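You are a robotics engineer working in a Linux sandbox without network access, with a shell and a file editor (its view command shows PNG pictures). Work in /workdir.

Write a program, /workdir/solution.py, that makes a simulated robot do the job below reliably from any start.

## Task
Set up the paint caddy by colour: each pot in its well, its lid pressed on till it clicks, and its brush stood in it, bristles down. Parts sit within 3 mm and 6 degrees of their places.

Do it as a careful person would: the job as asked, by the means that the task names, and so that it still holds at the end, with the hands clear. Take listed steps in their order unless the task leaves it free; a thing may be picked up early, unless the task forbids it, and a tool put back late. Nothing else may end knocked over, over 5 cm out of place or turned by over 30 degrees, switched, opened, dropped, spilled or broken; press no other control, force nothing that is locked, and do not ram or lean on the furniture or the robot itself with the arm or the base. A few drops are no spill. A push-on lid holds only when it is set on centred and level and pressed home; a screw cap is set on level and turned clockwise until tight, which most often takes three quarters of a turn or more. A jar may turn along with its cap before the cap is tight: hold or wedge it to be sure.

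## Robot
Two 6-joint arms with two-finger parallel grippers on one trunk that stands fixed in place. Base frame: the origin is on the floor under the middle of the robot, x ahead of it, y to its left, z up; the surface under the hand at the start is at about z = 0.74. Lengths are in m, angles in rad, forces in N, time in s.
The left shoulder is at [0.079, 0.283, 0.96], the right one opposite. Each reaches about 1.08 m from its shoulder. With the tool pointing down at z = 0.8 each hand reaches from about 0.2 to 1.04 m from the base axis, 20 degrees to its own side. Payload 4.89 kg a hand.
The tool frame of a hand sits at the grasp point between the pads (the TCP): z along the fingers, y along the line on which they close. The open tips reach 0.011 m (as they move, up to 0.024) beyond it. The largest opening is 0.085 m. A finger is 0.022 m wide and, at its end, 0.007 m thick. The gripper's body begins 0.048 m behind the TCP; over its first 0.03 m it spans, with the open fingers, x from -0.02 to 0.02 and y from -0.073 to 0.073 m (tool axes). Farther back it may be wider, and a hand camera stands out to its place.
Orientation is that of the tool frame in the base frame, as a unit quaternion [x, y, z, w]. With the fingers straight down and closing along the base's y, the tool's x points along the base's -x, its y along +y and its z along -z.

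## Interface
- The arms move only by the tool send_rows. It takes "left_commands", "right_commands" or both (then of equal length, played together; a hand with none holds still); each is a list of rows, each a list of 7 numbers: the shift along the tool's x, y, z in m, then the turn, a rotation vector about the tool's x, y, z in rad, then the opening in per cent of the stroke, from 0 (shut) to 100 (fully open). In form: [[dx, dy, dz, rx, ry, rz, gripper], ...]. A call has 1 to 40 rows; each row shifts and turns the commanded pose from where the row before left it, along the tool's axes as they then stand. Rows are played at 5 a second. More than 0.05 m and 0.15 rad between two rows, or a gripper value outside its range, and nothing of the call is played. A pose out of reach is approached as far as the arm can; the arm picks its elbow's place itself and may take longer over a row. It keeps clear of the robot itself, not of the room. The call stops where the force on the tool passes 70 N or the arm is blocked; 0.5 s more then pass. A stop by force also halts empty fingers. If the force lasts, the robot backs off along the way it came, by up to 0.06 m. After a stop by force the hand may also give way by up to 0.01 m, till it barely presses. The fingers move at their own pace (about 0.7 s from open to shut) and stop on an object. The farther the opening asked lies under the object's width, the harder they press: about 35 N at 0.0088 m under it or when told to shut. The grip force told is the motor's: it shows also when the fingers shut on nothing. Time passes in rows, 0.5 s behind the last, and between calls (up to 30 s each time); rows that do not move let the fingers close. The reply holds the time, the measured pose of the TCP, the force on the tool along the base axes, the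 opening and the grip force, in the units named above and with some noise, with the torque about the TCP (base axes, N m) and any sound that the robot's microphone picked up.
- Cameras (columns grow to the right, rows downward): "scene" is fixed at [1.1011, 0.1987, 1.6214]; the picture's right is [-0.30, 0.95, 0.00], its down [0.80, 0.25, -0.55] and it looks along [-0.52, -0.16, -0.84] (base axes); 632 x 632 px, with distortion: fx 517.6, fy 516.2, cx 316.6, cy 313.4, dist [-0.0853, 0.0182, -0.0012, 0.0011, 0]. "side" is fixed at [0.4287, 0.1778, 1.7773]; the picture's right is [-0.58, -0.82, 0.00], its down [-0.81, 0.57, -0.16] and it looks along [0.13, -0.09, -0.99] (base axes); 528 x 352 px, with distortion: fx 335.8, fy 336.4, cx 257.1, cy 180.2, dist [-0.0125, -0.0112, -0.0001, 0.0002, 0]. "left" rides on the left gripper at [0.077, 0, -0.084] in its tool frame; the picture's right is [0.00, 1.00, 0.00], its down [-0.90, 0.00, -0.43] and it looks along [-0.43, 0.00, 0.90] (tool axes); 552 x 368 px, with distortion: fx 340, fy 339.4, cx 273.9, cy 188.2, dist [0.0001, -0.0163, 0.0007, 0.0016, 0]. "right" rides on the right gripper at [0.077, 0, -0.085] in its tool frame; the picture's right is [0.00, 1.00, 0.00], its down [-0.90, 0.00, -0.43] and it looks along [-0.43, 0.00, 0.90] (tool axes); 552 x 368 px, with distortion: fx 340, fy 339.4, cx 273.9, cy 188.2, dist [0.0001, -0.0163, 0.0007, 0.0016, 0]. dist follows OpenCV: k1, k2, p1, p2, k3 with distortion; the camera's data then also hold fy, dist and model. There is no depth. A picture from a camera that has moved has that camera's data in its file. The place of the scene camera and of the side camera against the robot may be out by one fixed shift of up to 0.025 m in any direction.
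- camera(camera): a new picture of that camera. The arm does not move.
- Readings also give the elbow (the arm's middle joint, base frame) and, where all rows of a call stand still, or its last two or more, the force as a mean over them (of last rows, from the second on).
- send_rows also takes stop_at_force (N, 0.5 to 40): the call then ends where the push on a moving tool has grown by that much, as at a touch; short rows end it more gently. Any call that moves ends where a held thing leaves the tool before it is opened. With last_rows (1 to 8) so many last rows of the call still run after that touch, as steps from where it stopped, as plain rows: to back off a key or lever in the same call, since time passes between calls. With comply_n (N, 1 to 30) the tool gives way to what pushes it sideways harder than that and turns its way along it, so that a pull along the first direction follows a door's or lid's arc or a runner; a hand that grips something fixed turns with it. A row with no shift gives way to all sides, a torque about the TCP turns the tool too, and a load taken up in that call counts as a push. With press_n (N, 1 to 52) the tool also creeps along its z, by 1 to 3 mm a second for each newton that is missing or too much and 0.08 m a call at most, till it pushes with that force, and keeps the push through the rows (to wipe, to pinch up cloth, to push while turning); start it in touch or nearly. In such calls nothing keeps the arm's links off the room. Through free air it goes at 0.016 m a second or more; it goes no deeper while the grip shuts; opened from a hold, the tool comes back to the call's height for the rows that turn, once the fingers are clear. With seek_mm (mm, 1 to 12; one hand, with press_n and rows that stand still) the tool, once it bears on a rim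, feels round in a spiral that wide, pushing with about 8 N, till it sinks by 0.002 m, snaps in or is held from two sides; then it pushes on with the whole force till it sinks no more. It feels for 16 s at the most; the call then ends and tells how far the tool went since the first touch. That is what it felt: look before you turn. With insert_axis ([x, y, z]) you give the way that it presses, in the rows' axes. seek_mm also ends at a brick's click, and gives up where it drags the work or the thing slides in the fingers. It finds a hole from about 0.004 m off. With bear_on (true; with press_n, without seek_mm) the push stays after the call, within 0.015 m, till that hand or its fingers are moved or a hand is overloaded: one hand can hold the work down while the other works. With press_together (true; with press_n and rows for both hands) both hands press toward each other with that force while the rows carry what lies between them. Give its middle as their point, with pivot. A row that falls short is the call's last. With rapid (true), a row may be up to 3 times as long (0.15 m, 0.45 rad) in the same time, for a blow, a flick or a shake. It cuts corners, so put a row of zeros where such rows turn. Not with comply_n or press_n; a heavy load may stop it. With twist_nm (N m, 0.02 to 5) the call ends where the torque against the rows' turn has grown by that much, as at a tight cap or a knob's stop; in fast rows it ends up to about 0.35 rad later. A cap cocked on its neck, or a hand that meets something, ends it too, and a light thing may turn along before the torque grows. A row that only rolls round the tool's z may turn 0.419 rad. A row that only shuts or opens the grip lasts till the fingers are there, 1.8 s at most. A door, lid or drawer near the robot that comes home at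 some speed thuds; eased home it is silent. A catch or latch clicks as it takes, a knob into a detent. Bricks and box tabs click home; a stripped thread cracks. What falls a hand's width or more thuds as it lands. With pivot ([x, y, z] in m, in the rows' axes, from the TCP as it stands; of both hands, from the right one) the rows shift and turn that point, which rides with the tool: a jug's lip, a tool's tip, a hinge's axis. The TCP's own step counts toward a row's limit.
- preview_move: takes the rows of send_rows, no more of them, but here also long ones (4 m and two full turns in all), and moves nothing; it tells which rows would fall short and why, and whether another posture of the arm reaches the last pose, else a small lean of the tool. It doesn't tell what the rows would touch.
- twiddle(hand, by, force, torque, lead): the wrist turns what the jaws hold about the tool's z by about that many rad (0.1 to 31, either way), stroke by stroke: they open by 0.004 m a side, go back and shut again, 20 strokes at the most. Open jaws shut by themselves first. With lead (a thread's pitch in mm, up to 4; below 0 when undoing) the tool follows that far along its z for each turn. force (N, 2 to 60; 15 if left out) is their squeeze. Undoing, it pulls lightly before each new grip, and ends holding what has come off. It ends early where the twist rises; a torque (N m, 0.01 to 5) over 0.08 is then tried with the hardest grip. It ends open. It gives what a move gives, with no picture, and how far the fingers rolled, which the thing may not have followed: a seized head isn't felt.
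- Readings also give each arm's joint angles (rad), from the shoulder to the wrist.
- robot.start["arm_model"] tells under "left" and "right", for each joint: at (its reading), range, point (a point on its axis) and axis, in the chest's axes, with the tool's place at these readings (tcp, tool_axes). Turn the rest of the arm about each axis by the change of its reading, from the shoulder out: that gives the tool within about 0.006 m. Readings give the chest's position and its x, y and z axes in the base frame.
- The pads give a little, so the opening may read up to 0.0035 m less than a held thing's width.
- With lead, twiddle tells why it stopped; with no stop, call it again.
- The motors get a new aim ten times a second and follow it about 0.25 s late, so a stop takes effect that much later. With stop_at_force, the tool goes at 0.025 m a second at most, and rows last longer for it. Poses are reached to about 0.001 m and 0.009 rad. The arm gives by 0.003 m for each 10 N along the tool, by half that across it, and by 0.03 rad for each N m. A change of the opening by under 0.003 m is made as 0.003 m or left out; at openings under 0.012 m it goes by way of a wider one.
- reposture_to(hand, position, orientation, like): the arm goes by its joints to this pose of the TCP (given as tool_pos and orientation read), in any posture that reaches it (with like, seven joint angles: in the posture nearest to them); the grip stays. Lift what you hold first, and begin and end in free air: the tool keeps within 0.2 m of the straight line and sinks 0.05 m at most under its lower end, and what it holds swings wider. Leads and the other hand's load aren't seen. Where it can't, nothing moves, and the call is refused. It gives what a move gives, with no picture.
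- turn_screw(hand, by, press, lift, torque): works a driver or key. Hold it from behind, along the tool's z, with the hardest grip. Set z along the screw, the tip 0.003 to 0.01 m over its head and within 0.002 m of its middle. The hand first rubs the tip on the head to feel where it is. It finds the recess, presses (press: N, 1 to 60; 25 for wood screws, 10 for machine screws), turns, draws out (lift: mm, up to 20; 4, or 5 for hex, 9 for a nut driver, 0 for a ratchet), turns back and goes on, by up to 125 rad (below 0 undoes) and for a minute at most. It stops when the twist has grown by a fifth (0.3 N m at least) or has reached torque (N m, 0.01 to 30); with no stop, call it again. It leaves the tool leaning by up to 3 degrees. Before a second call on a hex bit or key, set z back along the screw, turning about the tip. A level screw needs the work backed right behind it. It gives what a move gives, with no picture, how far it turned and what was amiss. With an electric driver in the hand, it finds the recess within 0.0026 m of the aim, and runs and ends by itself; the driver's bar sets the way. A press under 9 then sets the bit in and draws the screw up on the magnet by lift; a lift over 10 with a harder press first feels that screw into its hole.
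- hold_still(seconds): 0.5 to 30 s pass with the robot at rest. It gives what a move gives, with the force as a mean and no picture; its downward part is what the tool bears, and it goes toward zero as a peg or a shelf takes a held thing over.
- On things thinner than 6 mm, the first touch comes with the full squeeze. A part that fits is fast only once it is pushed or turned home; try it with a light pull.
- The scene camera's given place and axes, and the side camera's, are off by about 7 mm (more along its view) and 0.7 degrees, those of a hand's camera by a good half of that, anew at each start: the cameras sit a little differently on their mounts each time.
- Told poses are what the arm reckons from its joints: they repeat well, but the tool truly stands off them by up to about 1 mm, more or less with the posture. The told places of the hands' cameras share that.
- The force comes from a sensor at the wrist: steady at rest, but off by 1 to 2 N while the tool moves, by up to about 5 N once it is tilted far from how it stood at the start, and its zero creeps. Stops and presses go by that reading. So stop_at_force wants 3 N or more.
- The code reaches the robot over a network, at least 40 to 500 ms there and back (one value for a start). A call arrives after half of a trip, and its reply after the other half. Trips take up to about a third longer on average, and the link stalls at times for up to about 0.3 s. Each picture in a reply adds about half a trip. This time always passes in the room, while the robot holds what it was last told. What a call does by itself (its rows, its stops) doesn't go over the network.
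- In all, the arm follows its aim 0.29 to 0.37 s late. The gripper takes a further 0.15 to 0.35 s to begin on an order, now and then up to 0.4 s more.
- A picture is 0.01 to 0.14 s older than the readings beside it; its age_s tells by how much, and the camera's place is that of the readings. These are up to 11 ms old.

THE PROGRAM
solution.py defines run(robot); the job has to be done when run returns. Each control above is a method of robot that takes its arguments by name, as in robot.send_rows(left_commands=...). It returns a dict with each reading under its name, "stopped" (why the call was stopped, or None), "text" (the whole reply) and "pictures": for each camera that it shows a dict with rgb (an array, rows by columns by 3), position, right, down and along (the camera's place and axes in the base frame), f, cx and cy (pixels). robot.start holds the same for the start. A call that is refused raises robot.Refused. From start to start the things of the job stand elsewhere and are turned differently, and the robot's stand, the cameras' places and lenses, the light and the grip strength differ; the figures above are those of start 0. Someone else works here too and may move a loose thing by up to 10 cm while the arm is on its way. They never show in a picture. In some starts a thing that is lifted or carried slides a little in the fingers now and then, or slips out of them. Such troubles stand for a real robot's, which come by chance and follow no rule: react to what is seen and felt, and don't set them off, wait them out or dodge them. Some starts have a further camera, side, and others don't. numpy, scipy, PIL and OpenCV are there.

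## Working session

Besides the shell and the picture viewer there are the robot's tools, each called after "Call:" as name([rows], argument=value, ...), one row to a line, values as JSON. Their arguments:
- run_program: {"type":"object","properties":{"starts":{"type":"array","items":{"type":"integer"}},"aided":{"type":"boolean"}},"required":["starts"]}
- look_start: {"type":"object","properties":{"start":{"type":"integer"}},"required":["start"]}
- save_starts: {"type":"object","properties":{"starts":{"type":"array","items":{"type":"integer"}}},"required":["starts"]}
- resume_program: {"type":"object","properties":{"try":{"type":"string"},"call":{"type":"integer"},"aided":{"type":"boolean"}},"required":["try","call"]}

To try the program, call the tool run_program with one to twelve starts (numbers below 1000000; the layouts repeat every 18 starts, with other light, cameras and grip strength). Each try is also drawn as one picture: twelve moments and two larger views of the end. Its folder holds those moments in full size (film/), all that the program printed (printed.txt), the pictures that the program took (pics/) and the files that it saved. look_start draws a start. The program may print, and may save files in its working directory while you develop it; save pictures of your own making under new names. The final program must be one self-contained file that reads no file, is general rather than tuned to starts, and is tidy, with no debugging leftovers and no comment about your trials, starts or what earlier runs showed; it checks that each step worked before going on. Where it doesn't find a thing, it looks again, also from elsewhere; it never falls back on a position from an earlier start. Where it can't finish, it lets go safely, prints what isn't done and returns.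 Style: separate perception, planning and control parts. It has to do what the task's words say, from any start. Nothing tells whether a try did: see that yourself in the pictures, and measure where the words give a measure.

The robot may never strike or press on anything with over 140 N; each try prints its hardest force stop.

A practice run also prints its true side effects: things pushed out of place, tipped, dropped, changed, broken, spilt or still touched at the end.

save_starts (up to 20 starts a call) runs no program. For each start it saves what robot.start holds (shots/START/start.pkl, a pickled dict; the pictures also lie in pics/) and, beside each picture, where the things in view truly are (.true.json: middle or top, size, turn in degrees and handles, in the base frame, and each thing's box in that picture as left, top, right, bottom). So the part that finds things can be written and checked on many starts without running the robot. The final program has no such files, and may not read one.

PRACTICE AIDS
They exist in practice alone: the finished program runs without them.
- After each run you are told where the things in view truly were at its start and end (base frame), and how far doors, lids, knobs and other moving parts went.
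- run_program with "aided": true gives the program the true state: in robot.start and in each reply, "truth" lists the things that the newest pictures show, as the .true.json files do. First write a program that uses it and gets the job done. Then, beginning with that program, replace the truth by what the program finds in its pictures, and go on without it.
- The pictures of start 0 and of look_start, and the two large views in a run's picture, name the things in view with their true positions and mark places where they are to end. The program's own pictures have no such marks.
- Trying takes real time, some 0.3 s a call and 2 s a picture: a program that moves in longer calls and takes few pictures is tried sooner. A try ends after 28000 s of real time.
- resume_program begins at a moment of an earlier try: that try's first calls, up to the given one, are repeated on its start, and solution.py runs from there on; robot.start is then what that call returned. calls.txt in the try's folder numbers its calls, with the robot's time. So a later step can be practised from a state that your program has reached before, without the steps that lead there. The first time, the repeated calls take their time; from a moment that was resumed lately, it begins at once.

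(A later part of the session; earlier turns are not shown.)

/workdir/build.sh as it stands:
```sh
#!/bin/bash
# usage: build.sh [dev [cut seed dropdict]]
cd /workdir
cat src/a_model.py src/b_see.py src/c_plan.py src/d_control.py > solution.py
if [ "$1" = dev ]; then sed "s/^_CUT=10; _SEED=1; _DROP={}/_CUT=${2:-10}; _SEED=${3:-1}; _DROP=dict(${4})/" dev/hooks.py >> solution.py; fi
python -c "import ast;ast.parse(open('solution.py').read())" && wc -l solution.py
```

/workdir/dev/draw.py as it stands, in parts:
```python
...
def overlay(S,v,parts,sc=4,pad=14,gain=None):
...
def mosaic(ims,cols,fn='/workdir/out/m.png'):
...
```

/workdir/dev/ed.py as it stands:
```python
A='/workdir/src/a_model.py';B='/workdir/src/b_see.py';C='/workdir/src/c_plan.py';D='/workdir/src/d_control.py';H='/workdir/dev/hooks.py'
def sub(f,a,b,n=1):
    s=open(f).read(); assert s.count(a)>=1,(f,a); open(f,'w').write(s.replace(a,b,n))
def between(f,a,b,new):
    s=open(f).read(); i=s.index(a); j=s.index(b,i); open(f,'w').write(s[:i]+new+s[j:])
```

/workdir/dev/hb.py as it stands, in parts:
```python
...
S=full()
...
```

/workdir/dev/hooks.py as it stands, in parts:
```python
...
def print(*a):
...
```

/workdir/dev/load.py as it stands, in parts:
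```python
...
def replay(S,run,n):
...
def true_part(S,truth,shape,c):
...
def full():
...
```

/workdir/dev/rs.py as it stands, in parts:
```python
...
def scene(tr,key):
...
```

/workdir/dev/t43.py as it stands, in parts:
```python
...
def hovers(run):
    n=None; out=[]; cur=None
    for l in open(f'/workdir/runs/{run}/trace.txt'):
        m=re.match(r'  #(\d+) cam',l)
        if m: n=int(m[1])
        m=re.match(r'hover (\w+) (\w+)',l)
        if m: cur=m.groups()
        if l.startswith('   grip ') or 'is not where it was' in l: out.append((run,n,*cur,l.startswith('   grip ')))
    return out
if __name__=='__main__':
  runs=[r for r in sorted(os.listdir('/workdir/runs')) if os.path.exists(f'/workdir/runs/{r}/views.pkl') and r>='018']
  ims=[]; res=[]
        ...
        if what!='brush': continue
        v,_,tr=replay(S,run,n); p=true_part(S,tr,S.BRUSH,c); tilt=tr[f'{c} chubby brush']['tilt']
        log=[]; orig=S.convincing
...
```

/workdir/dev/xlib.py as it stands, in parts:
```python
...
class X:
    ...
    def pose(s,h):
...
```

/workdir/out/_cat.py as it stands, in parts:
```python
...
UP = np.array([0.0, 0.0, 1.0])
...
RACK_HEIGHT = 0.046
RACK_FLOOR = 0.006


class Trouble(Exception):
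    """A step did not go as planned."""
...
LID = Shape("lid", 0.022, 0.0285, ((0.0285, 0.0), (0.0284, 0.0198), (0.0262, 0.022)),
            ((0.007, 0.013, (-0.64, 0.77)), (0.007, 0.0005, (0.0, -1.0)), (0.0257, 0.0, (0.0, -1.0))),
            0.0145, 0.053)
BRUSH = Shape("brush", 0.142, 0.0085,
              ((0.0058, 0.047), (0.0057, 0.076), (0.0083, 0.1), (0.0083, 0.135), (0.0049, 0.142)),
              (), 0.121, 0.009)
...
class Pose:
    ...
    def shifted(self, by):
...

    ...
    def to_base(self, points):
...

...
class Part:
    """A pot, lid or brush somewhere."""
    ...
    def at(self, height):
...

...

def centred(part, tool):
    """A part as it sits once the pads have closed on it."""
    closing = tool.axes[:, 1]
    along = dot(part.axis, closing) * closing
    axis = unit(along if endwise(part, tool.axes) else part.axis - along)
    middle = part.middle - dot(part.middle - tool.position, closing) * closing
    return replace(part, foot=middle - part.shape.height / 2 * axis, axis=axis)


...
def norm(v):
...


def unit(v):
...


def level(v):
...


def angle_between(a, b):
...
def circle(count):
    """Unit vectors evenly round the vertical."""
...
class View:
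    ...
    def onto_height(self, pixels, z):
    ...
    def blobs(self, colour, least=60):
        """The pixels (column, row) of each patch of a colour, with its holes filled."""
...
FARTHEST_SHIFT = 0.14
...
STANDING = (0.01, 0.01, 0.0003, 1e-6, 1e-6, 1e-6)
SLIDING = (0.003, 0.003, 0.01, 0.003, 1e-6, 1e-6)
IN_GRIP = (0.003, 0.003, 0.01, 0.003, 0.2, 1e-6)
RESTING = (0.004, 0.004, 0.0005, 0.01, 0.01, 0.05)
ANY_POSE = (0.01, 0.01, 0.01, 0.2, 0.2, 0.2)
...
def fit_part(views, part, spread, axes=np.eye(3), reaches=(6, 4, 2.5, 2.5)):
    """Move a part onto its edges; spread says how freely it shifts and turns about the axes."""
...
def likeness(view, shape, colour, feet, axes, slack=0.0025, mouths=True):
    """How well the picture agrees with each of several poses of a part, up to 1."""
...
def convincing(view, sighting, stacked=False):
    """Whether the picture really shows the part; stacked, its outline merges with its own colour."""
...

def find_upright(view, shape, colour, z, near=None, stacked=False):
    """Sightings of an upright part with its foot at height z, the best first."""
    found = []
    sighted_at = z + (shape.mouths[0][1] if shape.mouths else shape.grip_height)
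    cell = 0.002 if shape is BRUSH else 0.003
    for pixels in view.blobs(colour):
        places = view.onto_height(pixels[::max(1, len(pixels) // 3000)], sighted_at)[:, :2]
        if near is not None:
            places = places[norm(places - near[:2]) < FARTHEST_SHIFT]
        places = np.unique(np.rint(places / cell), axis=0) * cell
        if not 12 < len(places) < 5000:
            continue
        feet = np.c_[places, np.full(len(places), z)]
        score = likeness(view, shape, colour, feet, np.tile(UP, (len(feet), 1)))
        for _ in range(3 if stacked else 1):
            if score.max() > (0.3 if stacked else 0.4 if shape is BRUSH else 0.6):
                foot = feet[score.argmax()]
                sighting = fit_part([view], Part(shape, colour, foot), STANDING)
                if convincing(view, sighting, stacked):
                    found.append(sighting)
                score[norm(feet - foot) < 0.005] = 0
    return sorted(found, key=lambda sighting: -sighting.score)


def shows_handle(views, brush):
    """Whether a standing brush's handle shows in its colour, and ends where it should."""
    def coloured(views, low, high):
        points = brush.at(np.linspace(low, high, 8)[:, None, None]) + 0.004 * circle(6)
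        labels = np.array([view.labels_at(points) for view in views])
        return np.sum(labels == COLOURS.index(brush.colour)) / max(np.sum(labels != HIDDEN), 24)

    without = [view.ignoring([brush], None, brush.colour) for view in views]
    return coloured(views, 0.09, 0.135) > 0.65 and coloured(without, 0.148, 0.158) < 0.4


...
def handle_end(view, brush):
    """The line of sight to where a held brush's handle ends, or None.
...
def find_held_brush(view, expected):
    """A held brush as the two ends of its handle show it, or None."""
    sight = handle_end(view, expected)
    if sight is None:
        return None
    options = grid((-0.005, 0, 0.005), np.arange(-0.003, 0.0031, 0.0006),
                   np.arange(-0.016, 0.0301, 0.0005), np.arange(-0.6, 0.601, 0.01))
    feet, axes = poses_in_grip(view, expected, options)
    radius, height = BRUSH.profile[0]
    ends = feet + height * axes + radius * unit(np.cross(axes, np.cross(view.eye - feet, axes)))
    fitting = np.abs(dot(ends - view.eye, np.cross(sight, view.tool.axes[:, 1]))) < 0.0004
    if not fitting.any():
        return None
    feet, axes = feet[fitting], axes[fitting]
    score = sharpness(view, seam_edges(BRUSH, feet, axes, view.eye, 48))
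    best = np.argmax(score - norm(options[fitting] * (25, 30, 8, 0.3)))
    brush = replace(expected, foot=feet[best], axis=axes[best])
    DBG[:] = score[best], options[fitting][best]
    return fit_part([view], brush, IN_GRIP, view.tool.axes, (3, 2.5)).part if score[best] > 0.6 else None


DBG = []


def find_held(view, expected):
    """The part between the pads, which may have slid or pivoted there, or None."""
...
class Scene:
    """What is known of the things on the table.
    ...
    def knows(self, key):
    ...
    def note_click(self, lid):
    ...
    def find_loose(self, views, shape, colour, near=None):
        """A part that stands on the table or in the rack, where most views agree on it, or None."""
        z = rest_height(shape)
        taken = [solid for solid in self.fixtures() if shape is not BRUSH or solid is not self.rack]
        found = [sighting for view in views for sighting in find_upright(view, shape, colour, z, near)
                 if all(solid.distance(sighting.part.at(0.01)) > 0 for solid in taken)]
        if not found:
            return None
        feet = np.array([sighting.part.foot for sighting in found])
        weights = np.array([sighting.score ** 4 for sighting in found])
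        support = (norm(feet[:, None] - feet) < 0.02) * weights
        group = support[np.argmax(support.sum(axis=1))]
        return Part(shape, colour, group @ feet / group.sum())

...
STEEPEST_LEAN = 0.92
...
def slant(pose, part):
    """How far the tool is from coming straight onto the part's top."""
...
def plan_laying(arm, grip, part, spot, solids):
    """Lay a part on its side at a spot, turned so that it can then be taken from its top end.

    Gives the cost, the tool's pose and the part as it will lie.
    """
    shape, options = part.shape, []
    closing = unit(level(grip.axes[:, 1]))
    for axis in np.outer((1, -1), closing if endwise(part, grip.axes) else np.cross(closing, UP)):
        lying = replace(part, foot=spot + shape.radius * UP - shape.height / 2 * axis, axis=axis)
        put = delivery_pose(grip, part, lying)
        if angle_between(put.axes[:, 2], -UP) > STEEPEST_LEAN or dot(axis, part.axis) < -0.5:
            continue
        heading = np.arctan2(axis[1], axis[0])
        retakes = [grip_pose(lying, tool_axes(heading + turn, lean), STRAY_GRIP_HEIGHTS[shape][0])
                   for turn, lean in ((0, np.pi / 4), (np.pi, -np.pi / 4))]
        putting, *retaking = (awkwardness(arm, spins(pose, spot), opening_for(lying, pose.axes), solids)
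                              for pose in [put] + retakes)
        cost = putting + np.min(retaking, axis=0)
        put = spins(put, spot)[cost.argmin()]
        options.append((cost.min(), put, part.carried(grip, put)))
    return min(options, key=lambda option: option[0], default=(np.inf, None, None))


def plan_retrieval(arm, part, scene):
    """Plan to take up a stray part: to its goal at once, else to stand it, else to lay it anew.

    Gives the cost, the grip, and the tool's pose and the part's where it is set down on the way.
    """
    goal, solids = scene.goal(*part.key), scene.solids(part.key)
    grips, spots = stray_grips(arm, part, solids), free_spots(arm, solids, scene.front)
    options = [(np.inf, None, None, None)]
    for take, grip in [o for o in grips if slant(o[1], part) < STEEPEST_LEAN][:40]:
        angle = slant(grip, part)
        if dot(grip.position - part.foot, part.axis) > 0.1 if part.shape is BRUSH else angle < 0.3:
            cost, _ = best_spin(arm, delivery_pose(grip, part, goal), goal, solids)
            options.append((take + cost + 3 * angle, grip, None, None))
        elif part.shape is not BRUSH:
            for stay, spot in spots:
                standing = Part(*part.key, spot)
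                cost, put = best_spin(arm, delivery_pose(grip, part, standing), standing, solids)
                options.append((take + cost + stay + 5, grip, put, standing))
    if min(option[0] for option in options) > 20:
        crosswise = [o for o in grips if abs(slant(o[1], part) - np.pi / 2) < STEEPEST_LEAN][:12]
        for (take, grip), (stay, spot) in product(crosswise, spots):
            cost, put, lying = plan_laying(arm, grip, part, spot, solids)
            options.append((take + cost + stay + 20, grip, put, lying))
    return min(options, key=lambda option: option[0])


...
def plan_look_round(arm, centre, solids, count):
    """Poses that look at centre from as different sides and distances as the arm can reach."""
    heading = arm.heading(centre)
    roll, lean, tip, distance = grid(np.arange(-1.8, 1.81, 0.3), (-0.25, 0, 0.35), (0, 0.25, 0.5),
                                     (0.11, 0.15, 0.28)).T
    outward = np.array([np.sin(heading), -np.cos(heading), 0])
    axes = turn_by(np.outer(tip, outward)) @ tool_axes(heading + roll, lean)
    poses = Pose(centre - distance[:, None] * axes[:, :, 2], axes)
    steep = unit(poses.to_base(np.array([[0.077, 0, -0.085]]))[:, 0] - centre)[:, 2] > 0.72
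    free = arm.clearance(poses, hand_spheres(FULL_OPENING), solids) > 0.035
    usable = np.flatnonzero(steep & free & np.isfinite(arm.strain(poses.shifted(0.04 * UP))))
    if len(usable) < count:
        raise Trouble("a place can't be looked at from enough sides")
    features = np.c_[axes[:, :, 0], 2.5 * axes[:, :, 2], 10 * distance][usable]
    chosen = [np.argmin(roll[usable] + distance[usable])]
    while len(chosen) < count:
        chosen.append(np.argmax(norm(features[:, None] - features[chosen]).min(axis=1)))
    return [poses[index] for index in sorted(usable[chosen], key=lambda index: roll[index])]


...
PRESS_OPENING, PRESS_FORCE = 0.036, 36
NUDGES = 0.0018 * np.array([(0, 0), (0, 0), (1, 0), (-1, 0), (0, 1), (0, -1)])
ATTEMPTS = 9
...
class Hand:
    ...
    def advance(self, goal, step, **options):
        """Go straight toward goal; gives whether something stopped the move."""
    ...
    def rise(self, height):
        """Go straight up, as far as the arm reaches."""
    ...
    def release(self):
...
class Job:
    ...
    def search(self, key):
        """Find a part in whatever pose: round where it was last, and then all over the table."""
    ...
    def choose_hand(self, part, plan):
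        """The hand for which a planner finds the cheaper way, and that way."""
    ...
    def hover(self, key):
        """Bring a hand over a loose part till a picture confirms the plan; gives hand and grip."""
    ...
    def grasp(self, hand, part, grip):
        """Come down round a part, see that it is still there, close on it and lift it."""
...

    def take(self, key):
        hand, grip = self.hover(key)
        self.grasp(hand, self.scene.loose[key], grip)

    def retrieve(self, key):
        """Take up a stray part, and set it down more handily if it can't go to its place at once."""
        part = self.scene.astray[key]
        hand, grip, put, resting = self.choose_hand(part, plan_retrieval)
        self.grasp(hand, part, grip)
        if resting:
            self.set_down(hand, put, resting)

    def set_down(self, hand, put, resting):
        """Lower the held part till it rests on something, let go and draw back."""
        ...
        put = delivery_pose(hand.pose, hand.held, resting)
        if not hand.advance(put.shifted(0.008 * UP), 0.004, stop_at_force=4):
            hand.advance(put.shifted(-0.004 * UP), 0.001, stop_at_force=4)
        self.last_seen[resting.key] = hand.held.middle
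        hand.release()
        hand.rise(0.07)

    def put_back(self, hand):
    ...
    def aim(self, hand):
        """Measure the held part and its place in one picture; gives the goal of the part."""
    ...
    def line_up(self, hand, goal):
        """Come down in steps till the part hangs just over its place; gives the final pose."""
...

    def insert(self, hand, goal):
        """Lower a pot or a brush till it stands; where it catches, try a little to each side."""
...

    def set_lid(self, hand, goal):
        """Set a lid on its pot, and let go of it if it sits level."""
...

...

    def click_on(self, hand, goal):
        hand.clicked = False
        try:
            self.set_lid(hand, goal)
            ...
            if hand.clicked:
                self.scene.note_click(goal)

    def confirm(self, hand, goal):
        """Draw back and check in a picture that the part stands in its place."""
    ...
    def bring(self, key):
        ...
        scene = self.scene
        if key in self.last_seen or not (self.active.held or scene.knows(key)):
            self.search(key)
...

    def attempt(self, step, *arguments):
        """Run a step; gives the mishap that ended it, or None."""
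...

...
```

View /workdir/out/m.png

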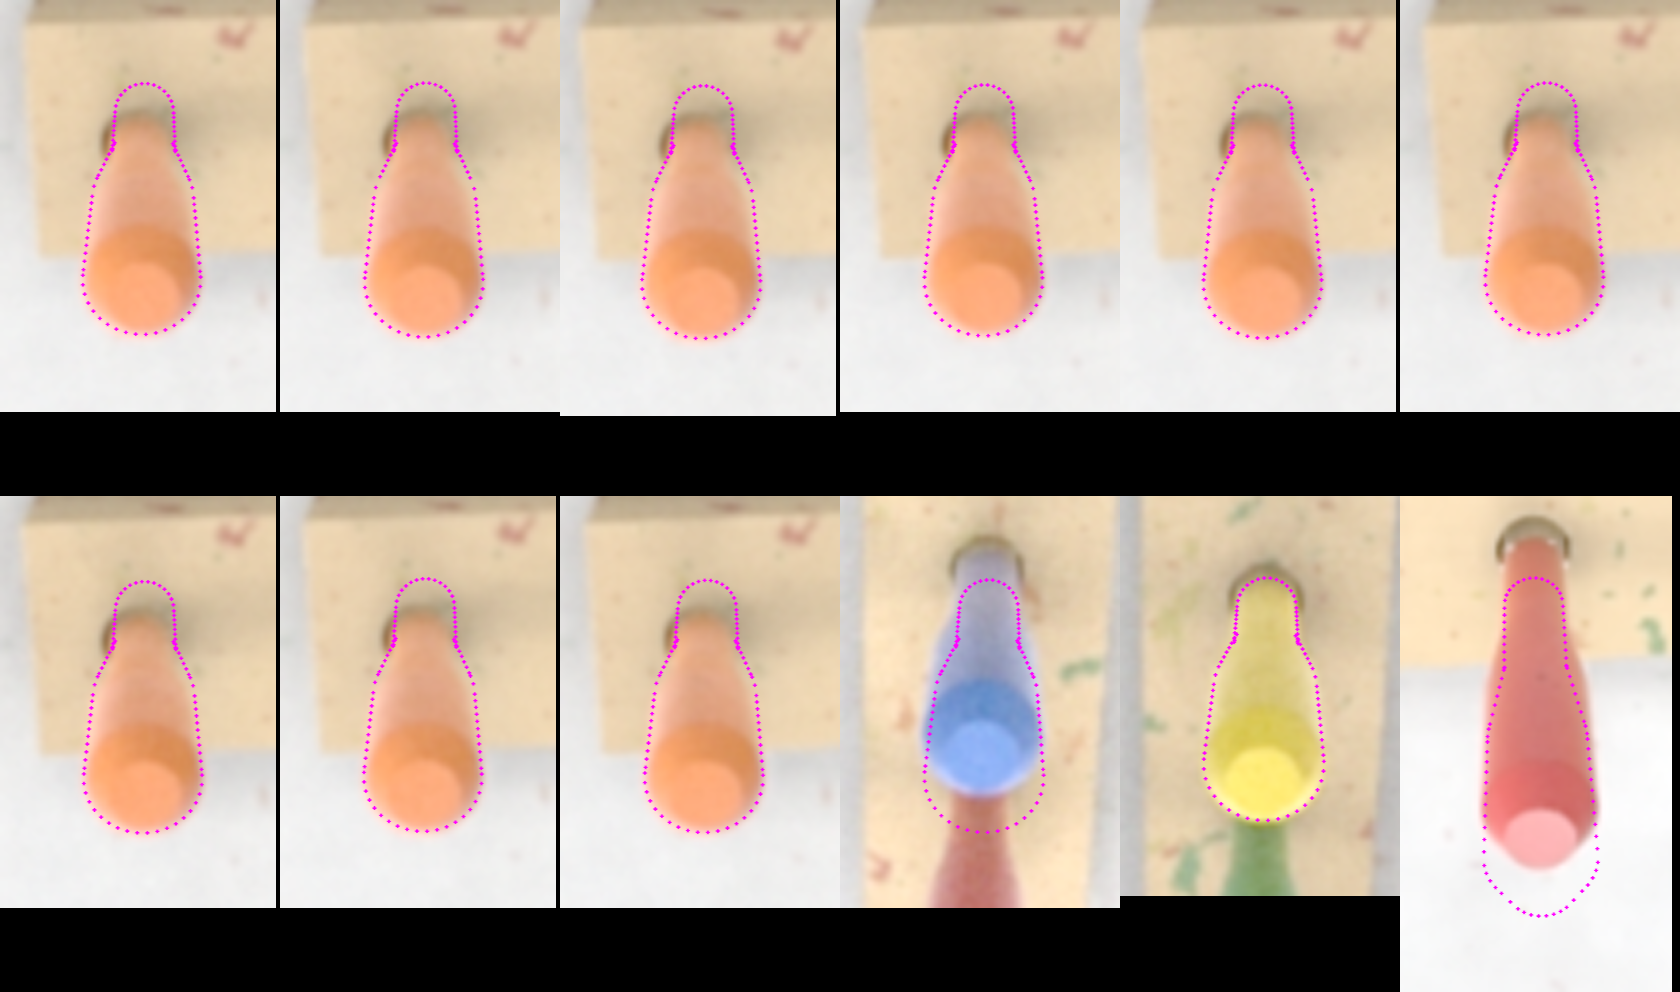

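```bash
cd /workdir/dev; python - <<'E'
from ed import *
between(B,'def find_upright','def shows_handle','''def find_upright(view, shape, colour, z, near=None, stacked=False):
    """Sightings of an upright part with its foot at height z, the best first."""
    sighted_at = z + (shape.mouths[0][1] if shape.mouths else shape.grip_height)
    cell, spread = (0.002, RACKED) if shape is BRUSH else (0.003, STANDING)
    vague = stacked or shape is BRUSH
    starts = []
    for pixels in view.blobs(colour):
        places = view.onto_height(pixels[::max(1, len(pixels) // 3000)], sighted_at)[:, :2]
        if near is not None:
            places = places[norm(places - near[:2]) < FARTHEST_SHIFT]
        places = np.unique(np.rint(places / cell), axis=0) * cell
        if not 12 < len(places) < 5000:
            continue
        feet = np.c_[places, np.full(len(places), z)]
        score = likeness(view, shape, colour, feet, np.tile(UP, (len(feet), 1)))
        for _ in range(3 if vague else 1):
            if score.max() > (0.3 if vague else 0.6):
                starts.append(feet[score.argmax()])
                score[norm(feet - starts[-1]) < 0.005] = 0
    if near is not None and shape is BRUSH:
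        starts.append(near)
    sightings = [fit_part([view], Part(shape, colour, foot), spread) for foot in starts]
    return sorted((sighting for sighting in sightings if convincing(view, sighting, stacked)),
                  key=lambda sighting: -sighting.score)


''')
sub(B,'''SLIDING = (''','''RACKED = (0.01, 0.01, 0.0003, 0.02, 0.02, 1e-6)
SLIDING = (''')
sub(B,'''        feet = np.array([sighting.part.foot for sighting in found])
        weights''','''        feet = np.array([level(sighting.part.at(shape.grip_height)) + z * UP for sighting in found])
        weights''')
E
cat > t44.py <<'E'
from t43 import *
runs=[r for r in sorted(os.listdir('/workdir/runs')) if os.path.exists(f'/workdir/runs/{r}/views.pkl') and r>='017']
ims=[]; res=[]; rng=np.random.default_rng(0)
for r in runs:
    for run,n,c,what,ok in hovers(r):
        if what!='brush': continue
        v,_,tr=replay(S,run,n); p=true_part(S,tr,S.BRUSH,c); tilt=tr[f'{c} chubby brush']['tilt']
        near=p.foot+np.r_[rng.normal(0,.003,2),0]; near[2]=.746
        log=S.find_upright(v,S.BRUSH,c,.746,near)
        o=log[0].outline if log else 0
        f=S.Scene().find_loose([v],S.BRUSH,c,near)
        e=(f.middle-p.middle)*1e3 if f else np.zeros(3)
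        res.append((o,S.norm(e)))
        if o<0.8 or tilt>1 or S.norm(e)>3:
            print(run,n,c,ok,'tilt',tilt,e.round(1),[(round(s.outline,2),((s.part.middle-p.middle)*1e3).round(1).tolist(),round(np.degrees(s.part.tilt),1)) for s in log])
            if o<.75: ims.append(overlay(S,v,[(s.part,(255,0,255)) for s in log] or [(p,(255,0,0))],sc=4,pad=20))
print(len(res),np.percentile(res,(0,5,10,25,50,90,100),axis=0).round(2).T)
if ims: mosaic(ims[:12],6)
E
python t44.py | sed 's/np.float64//g'
```

```text
017_start5 929 yellow True tilt 0 [ 2.8 -1.1  0. ] [((0.92), [2.2, 0.1, 0.2], (0.2)), ((0.78), [1.3, 2.7, 0.2], (2.4)), ((0.72), [3.3, -1.8, 0.3], (5.8))]
018_start36 662 orange False tilt 4 [-5.8  0.3  0. ] [((0.97), [-3.3, -0.7, 0.0], (3.1))]
018_start36 680 orange False tilt 4 [-5.9 -0.   0. ] [((0.94), [-3.5, -1.1, -0.0], (3.0)), ((0.93), [-3.5, -1.1, -0.0], (3.0))]
018_start36 698 orange False tilt 4 [-5.7  0.2  0. ] [((0.99), [-3.1, -0.9, -0.0], (3.2))]
018_start36 716 orange False tilt 4 [-6.   0.2  0. ] [((0.97), [-3.4, -0.9, 0.0], (3.2)), ((0.97), [-3.4, -0.9, 0.0], (3.2))]
018_start36 734 orange False tilt 4 [-5.7  0.  -0. ] [((0.96), [-3.1, -1.2, -0.0], (3.3)), ((0.94), [-3.1, -1.2, -0.0], (3.3))]
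018_start36 752 orange False tilt 4 [-5.7  0.   0. ] [((0.97), [-3.2, -1.0, 0.0], (3.0)), ((0.96), [-3.2, -1.0, 0.0], (3.0))]
018_start36 785 orange False tilt 4 [-5.6  0.1 -0. ] [((0.96), [-3.2, -0.9, 0.0], (3.0)), ((0.94), [-3.2, -0.9, 0.0], (3.0))]
018_start36 803 orange False tilt 4 [-5.8  0.1  0. ] [((0.96), [-3.3, -0.9, -0.0], (3.1))]
018_start36 821 orange True tilt 4 [-5.9  0.   0. ] [((0.96), [-3.3, -1.1, 0.0], (3.2)), ((0.96), [-3.3, -1.1, 0.0], (3.2))]
018_start37 384 yellow True tilt 0 [-1.5 -0.8  0. ] [((0.76), [-1.7, -0.7, 0.1], (0.2))]
018_start37 470 red True tilt 0 [-1.6  0.2  0. ] [((0.75), [-1.5, 0.1, -0.1], (0.3)), ((0.72), [-1.6, 2.1, -0.1], (1.8))]
018_start37 661 orange True tilt 4 [-5.3  0.1  0. ] [((0.93), [-3.0, -0.7, -0.0], (2.5)), ((0.75), [-5.2, -0.3, 0.0], (0.9))]
018_start45 438 orange True tilt 0 [ 2.9 -1.4  0. ] [((0.86), [3.1, -1.3, 0.1], (0.3)), ((0.79), [2.6, -3.8, 0.1], (2.5))]
85 [[0.75 0.87 0.89 0.94 0.97 1.   1.  ]
 [0.46 0.68 0.98 1.33 1.7  5.51 5.98]]
```

```bash
cd /workdir/dev; python - <<'E'
from ed import *
sub(B,'RESTING = (0.004, 0.004, 0.0005, 0.01, 0.01, 0.05)','RESTING = (0.004, 0.004, 0.0005, 0.02, 0.02, 0.05)')
sub(B,'''    sight = handle_end(view, expected)
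    if sight is None:
        return None
''','''    sight = handle_end(view, expected)
    if sight is None or seen_end_on(expected, view.tool):
        return None
''')
sub(B,'''    DBG[:] = score[best], options[fitting][best]
''','')
sub(B,'''DBG = []


''','')
sub(A,'''def centred(part, tool):''','''def seen_end_on(part, tool):
    """Whether the camera on a tool looks along a brush, and so can't tell how it is held."""
    sight = unit(tool.position + tool.axes @ CAMERA - part.at(BRUSH.profile[0][1]))
    return part.shape is BRUSH and angle_between(sight, part.axis) < 0.25


def centred(part, tool):''')
sub(A,'''RACK_FLOOR = 0.006
''','''RACK_FLOOR = 0.006
CAMERA = np.array([0.077, 0.0, -0.085])
''')
sub(C,'poses.to_base(np.array([[0.077, 0, -0.085]]))[:, 0]','poses.position + axes @ CAMERA')
sub(C,'''                   for turn, lean in ((0, np.pi / 4), (np.pi, -np.pi / 4))]
''','''                   for turn, lean in ((0, np.pi / 4), (np.pi, -np.pi / 4))]
        retakes = [pose for pose in retakes if not seen_end_on(lying, pose)]
''')
sub(C,'''    for take, grip in [o for o in grips if slant(o[1], part) < STEEPEST_LEAN][:40]:''','''    from_top = [o for o in grips if slant(o[1], part) < STEEPEST_LEAN and not seen_end_on(part, o[1])]
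    for take, grip in from_top[:40]:''')
between(D,'    def take(self, key):','    def retrieve(','')
sub(D,'''        if not hand.advance(put.shifted(0.008 * UP), 0.004, stop_at_force=4):
            hand.advance(put.shifted(-0.004 * UP), 0.001, stop_at_force=4)
''','''        if not hand.advance(put.shifted(0.008 * UP), 0.004, stop_at_force=4):
            hand.advance(put.shifted(-0.004 * UP), 0.001, stop_at_force=4)
        if hand.pose.position[2] > put.position[2] + 0.02:
            hand.rise(0.03)
            raise Trouble(f"something is in the way of setting the {resting} down")
''')
between(D,'    def insert(self, hand, goal):','    def set_lid','''    def insert(self, hand):
        """Lower a pot or a brush till it stands; where it catches, look again and try anew."""
        for nudge in NUDGES:
            goal = self.aim(hand)
            seated = self.line_up(hand, replace(goal, foot=goal.foot + nudge))
            caught = goal.shape is BRUSH and hand.advance(seated.shifted(0.01 * UP), 0.0025,
                                                          stop_at_force=6)
            if not caught and not hand.advance(seated.shifted(-0.011 * UP), 0.0012, stop_at_force=6):
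                raise Trouble(f"the {goal} meets no floor in its place")
            if hand.held.foot[2] - goal.foot[2] < 0.008:
                hand.release()
                return goal
            hand.rise(0.02)
        raise Trouble(f"the {hand.held} does not go into its place")

''')
sub(D,'''NUDGES = 0.0018 * np.array([(0, 0), (0, 0), (1, 0), (-1, 0), (0, 1), (0, -1)])''','''NUDGES = 0.0018 * np.vstack([np.zeros((2, 3)), circle(4)])''')
sub(D,'''    def click_on(self, hand, goal):
        hand.clicked = False
''','''    def click_on(self, hand):
        goal = self.aim(hand)
        hand.clicked = False
''')
sub(D,'''                self.scene.note_click(goal)
''','''                self.scene.note_click(goal)
        return goal
''')
between(D,'''        if key in self.last_seen or not (self.active''','    def attempt(','''        missing = key in self.last_seen or not (self.active.held or scene.knows(key))
        if missing:
            self.search(key)
        if key in scene.astray:
            self.retrieve(key)
        elif key in scene.loose:
            hand, grip = self.choose_hand(scene.loose[key], plan_grip) if missing else self.hover(key)
            self.grasp(hand, scene.loose[key], grip)
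        hand = self.active
        if hand.held:
            self.confirm(hand, self.click_on(hand) if key[0] is LID else self.insert(hand))

''')
E
cat mc.py; for k in brush; do timeout 500 python mc.py $k 1 60 | tail -25; done
```

```text
# Monte Carlo: can a rolled part be retrieved?
from load import *
import sys
S=full(); UP=S.UP
rng=np.random.default_rng(int(sys.argv[2]) if len(sys.argv)>2 else 0)
def scene_for(s,key):
    th=truth(s); sc=S.Scene(); sc.wells=true_wells(th)
    for sh,c in S.ALL_KEYS:
        t=th[f'{c} {NAME[sh.name]}']; sc.loose[sh,c]=S.Part(sh,c,np.array(t['centre'])-[0,0,sh.height/2])
    sc.front=min(p.foot[0] for p in sc.loose.values())
    sc.rack=S.block_round(np.array([sc.loose[S.BRUSH,c].foot for c in S.COLOURS]),S.RACK_HALF_SIZE,S.RACK_HEIGHT)
    for sh,cols in S.STEPS:
        for c in sorted(cols,key=lambda c:-sc.wells[c][0]):
            if (sh,c)==key:
                p=sc.loose.pop(key); return sc,p
            del sc.loose[sh,c]; sc.placed.add((sh,c))
def surface(p):
    hs=np.linspace(0,p.shape.height,12); pr=np.array(p.shape.profile); rs=np.interp(hs,pr[:,1],pr[:,0])
    R=S.turn_onto(UP,p.axis)
    return np.vstack([p.at(h)+r*S.circle(24)@R.T for h,r in zip(hs,rs)])
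def rolled(sc,p0,key):
    sh=key[0]; g=sc.goal(*key)
    for _ in range(200):
        at=p0.foot+rng.random()*(g.foot-p0.foot)+rng.normal(0,.04,3); a=rng.uniform(0,6.3); ax=np.array([np.cos(a),np.sin(a),0]); d=np.cross(UP,ax)
        mk=lambda c:S.Part(*key,S.level(c)+(.74+sh.radius)*UP-sh.height/2*ax,ax)
        gap=lambda c:min(so.distance(surface(mk(c))).min() for so in sc.solids())
        if gap(at)<0: continue
        for t in np.arange(0,rng.exponential(.15),.001):
            if gap(at+.001*d)<0: break
            at=at+.001*d
        if .42<at[0]<1.0 and abs(at[1])<.65: return mk(at),gap(at)
def solve(sc,p,key):
    steps=[]
    for _ in range(4):
        o=[(S.plan_retrieval(S.Arm(s),p,sc),s) for s in ('left','right')]
        (c,g,put,rest),side=min(o,key=lambda o:o[0][0])
        if np.isinf(c): return steps+['FAIL']
        steps.append(f"{side[0]}{'E' if S.endwise(p,g.axes) else ''} c{c:.0f} lean{np.degrees(S.angle_between(g.axes[:,2],-UP)):.0f} bank{np.degrees(np.arcsin(abs(g.axes[2,1]))):.0f} sl{np.degrees(S.slant(g,p)):.0f}")
        if rest is None or rest.tilt<.1: return steps
        p=rest
    return steps+['LOOP']
if __name__=='__main__':
    sh={s.name:s for s in S.STACK}[sys.argv[1]]
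    for i in range(int(sys.argv[3]) if len(sys.argv)>3 else 24):
        s=i%18; key=sh,S.COLOURS[rng.integers(5)]
        sc,p0=scene_for(s,key); p,gap=rolled(sc,p0,key); t=time.time()
        print(s,key[1].ljust(6),p.middle[:2].round(2),p.axis[:2].round(1),'gap %3.0f'%(gap*1e3),' | '.join(solve(sc,p,key)),'%.0fs'%(time.time()-t),flush=True)
17 red    [ 0.78 -0.3 ] [-1.   0.2] gap   2 r c4 lean39 bank0 sl51 0s
0 green  [ 0.59 -0.19] [1.  0.2] gap  36 r c5 lean39 bank0 sl51 2s
1 green  [ 0.72 -0.19] [ 0. -1.] gap   1 FAIL 0s
2 red    [ 0.79 -0.28] [-1.  -0.2] gap  55 r c4 lean39 bank0 sl51 0s
3 orange [ 0.44 -0.38] [-0.4  0.9] gap 200 r c3 lean52 bank0 sl38 1s
4 orange [ 0.66 -0.13] [-0.9 -0.5] gap   0 l c3 lean52 bank0 sl38 1s
5 yellow [0.81 0.01] [1.  0.1] gap   0 l c20 lean6 bank0 sl96 | l c3 lean52 bank0 sl38 5s
6 orange [ 0.75 -0.24] [-1.  0.] gap  35 l c3 lean52 bank0 sl38 2s
7 green  [ 0.71 -0.06] [1.  0.1] gap   1 FAIL 0s
8 orange [ 0.44 -0.18] [0. 1.] gap 201 r c3 lean52 bank0 sl38 1s
9 orange [ 0.72 -0.35] [-0.9 -0.4] gap   1 r c3 lean52 bank0 sl38 1s
10 red    [ 0.85 -0.05] [0.1 1. ] gap   0 FAIL 0s
11 green  [ 0.76 -0.17] [-0.5 -0.9] gap   0 l c27 lean11 bank11 sl90 | l c3 lean52 bank0 sl38 3s
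12 green  [ 0.83 -0.23] [ 1.  -0.2] gap   0 r c23 lean13 bank0 sl103 | r c3 lean52 bank0 sl38 5s
13 red    [ 0.9  -0.23] [ 0.1 -1. ] gap   4 r c25 lean13 bank0 sl103 | r c3 lean52 bank0 sl38 3s
14 orange [0.85 0.  ] [ 1.  -0.3] gap   0 FAIL 0s
15 yellow [ 0.75 -0.28] [0.6 0.8] gap   0 r c22 lean0 bank0 sl90 | r c3 lean45 bank0 sl45 3s
16 orange [ 0.66 -0.09] [ 0.7 -0.7] gap  25 r c4 lean39 bank0 sl51 2s
17 orange [ 0.64 -0.39] [-0.4  0.9] gap 152 r c3 lean52 bank0 sl38 1s
0 yellow [0.96 0.01] [ 0.5 -0.9] gap 222 l c22 lean45 bank0 sl135 | l c3 lean52 bank0 sl38 3s
1 yellow [ 0.72 -0.1 ] [0.9 0.4] gap   1 FAIL 0s
2 red    [ 0.9  -0.21] [-0.7 -0.7] gap   0 r c3 lean52 bank0 sl38 1s
3 red    [ 0.93 -0.29] [-0.7  0.7] gap   0 r c32 lean0 bank0 sl90 | r c3 lean45 bank0 sl45 2s
4 green  [ 0.68 -0.13] [-0.8 -0.5] gap   1 l c3 lean52 bank0 sl38 1s
5 orange [ 0.84 -0.43] [ 0.5 -0.9] gap   0 r c34 lean13 bank11 sl96 | r c3 lean52 bank0 sl38 2s
```

```bash
cd /workdir; ./build.sh dev 25 1; python -m pyflakes solution.py 2>/dev/null | head
```

```text
2155 solution.py
```

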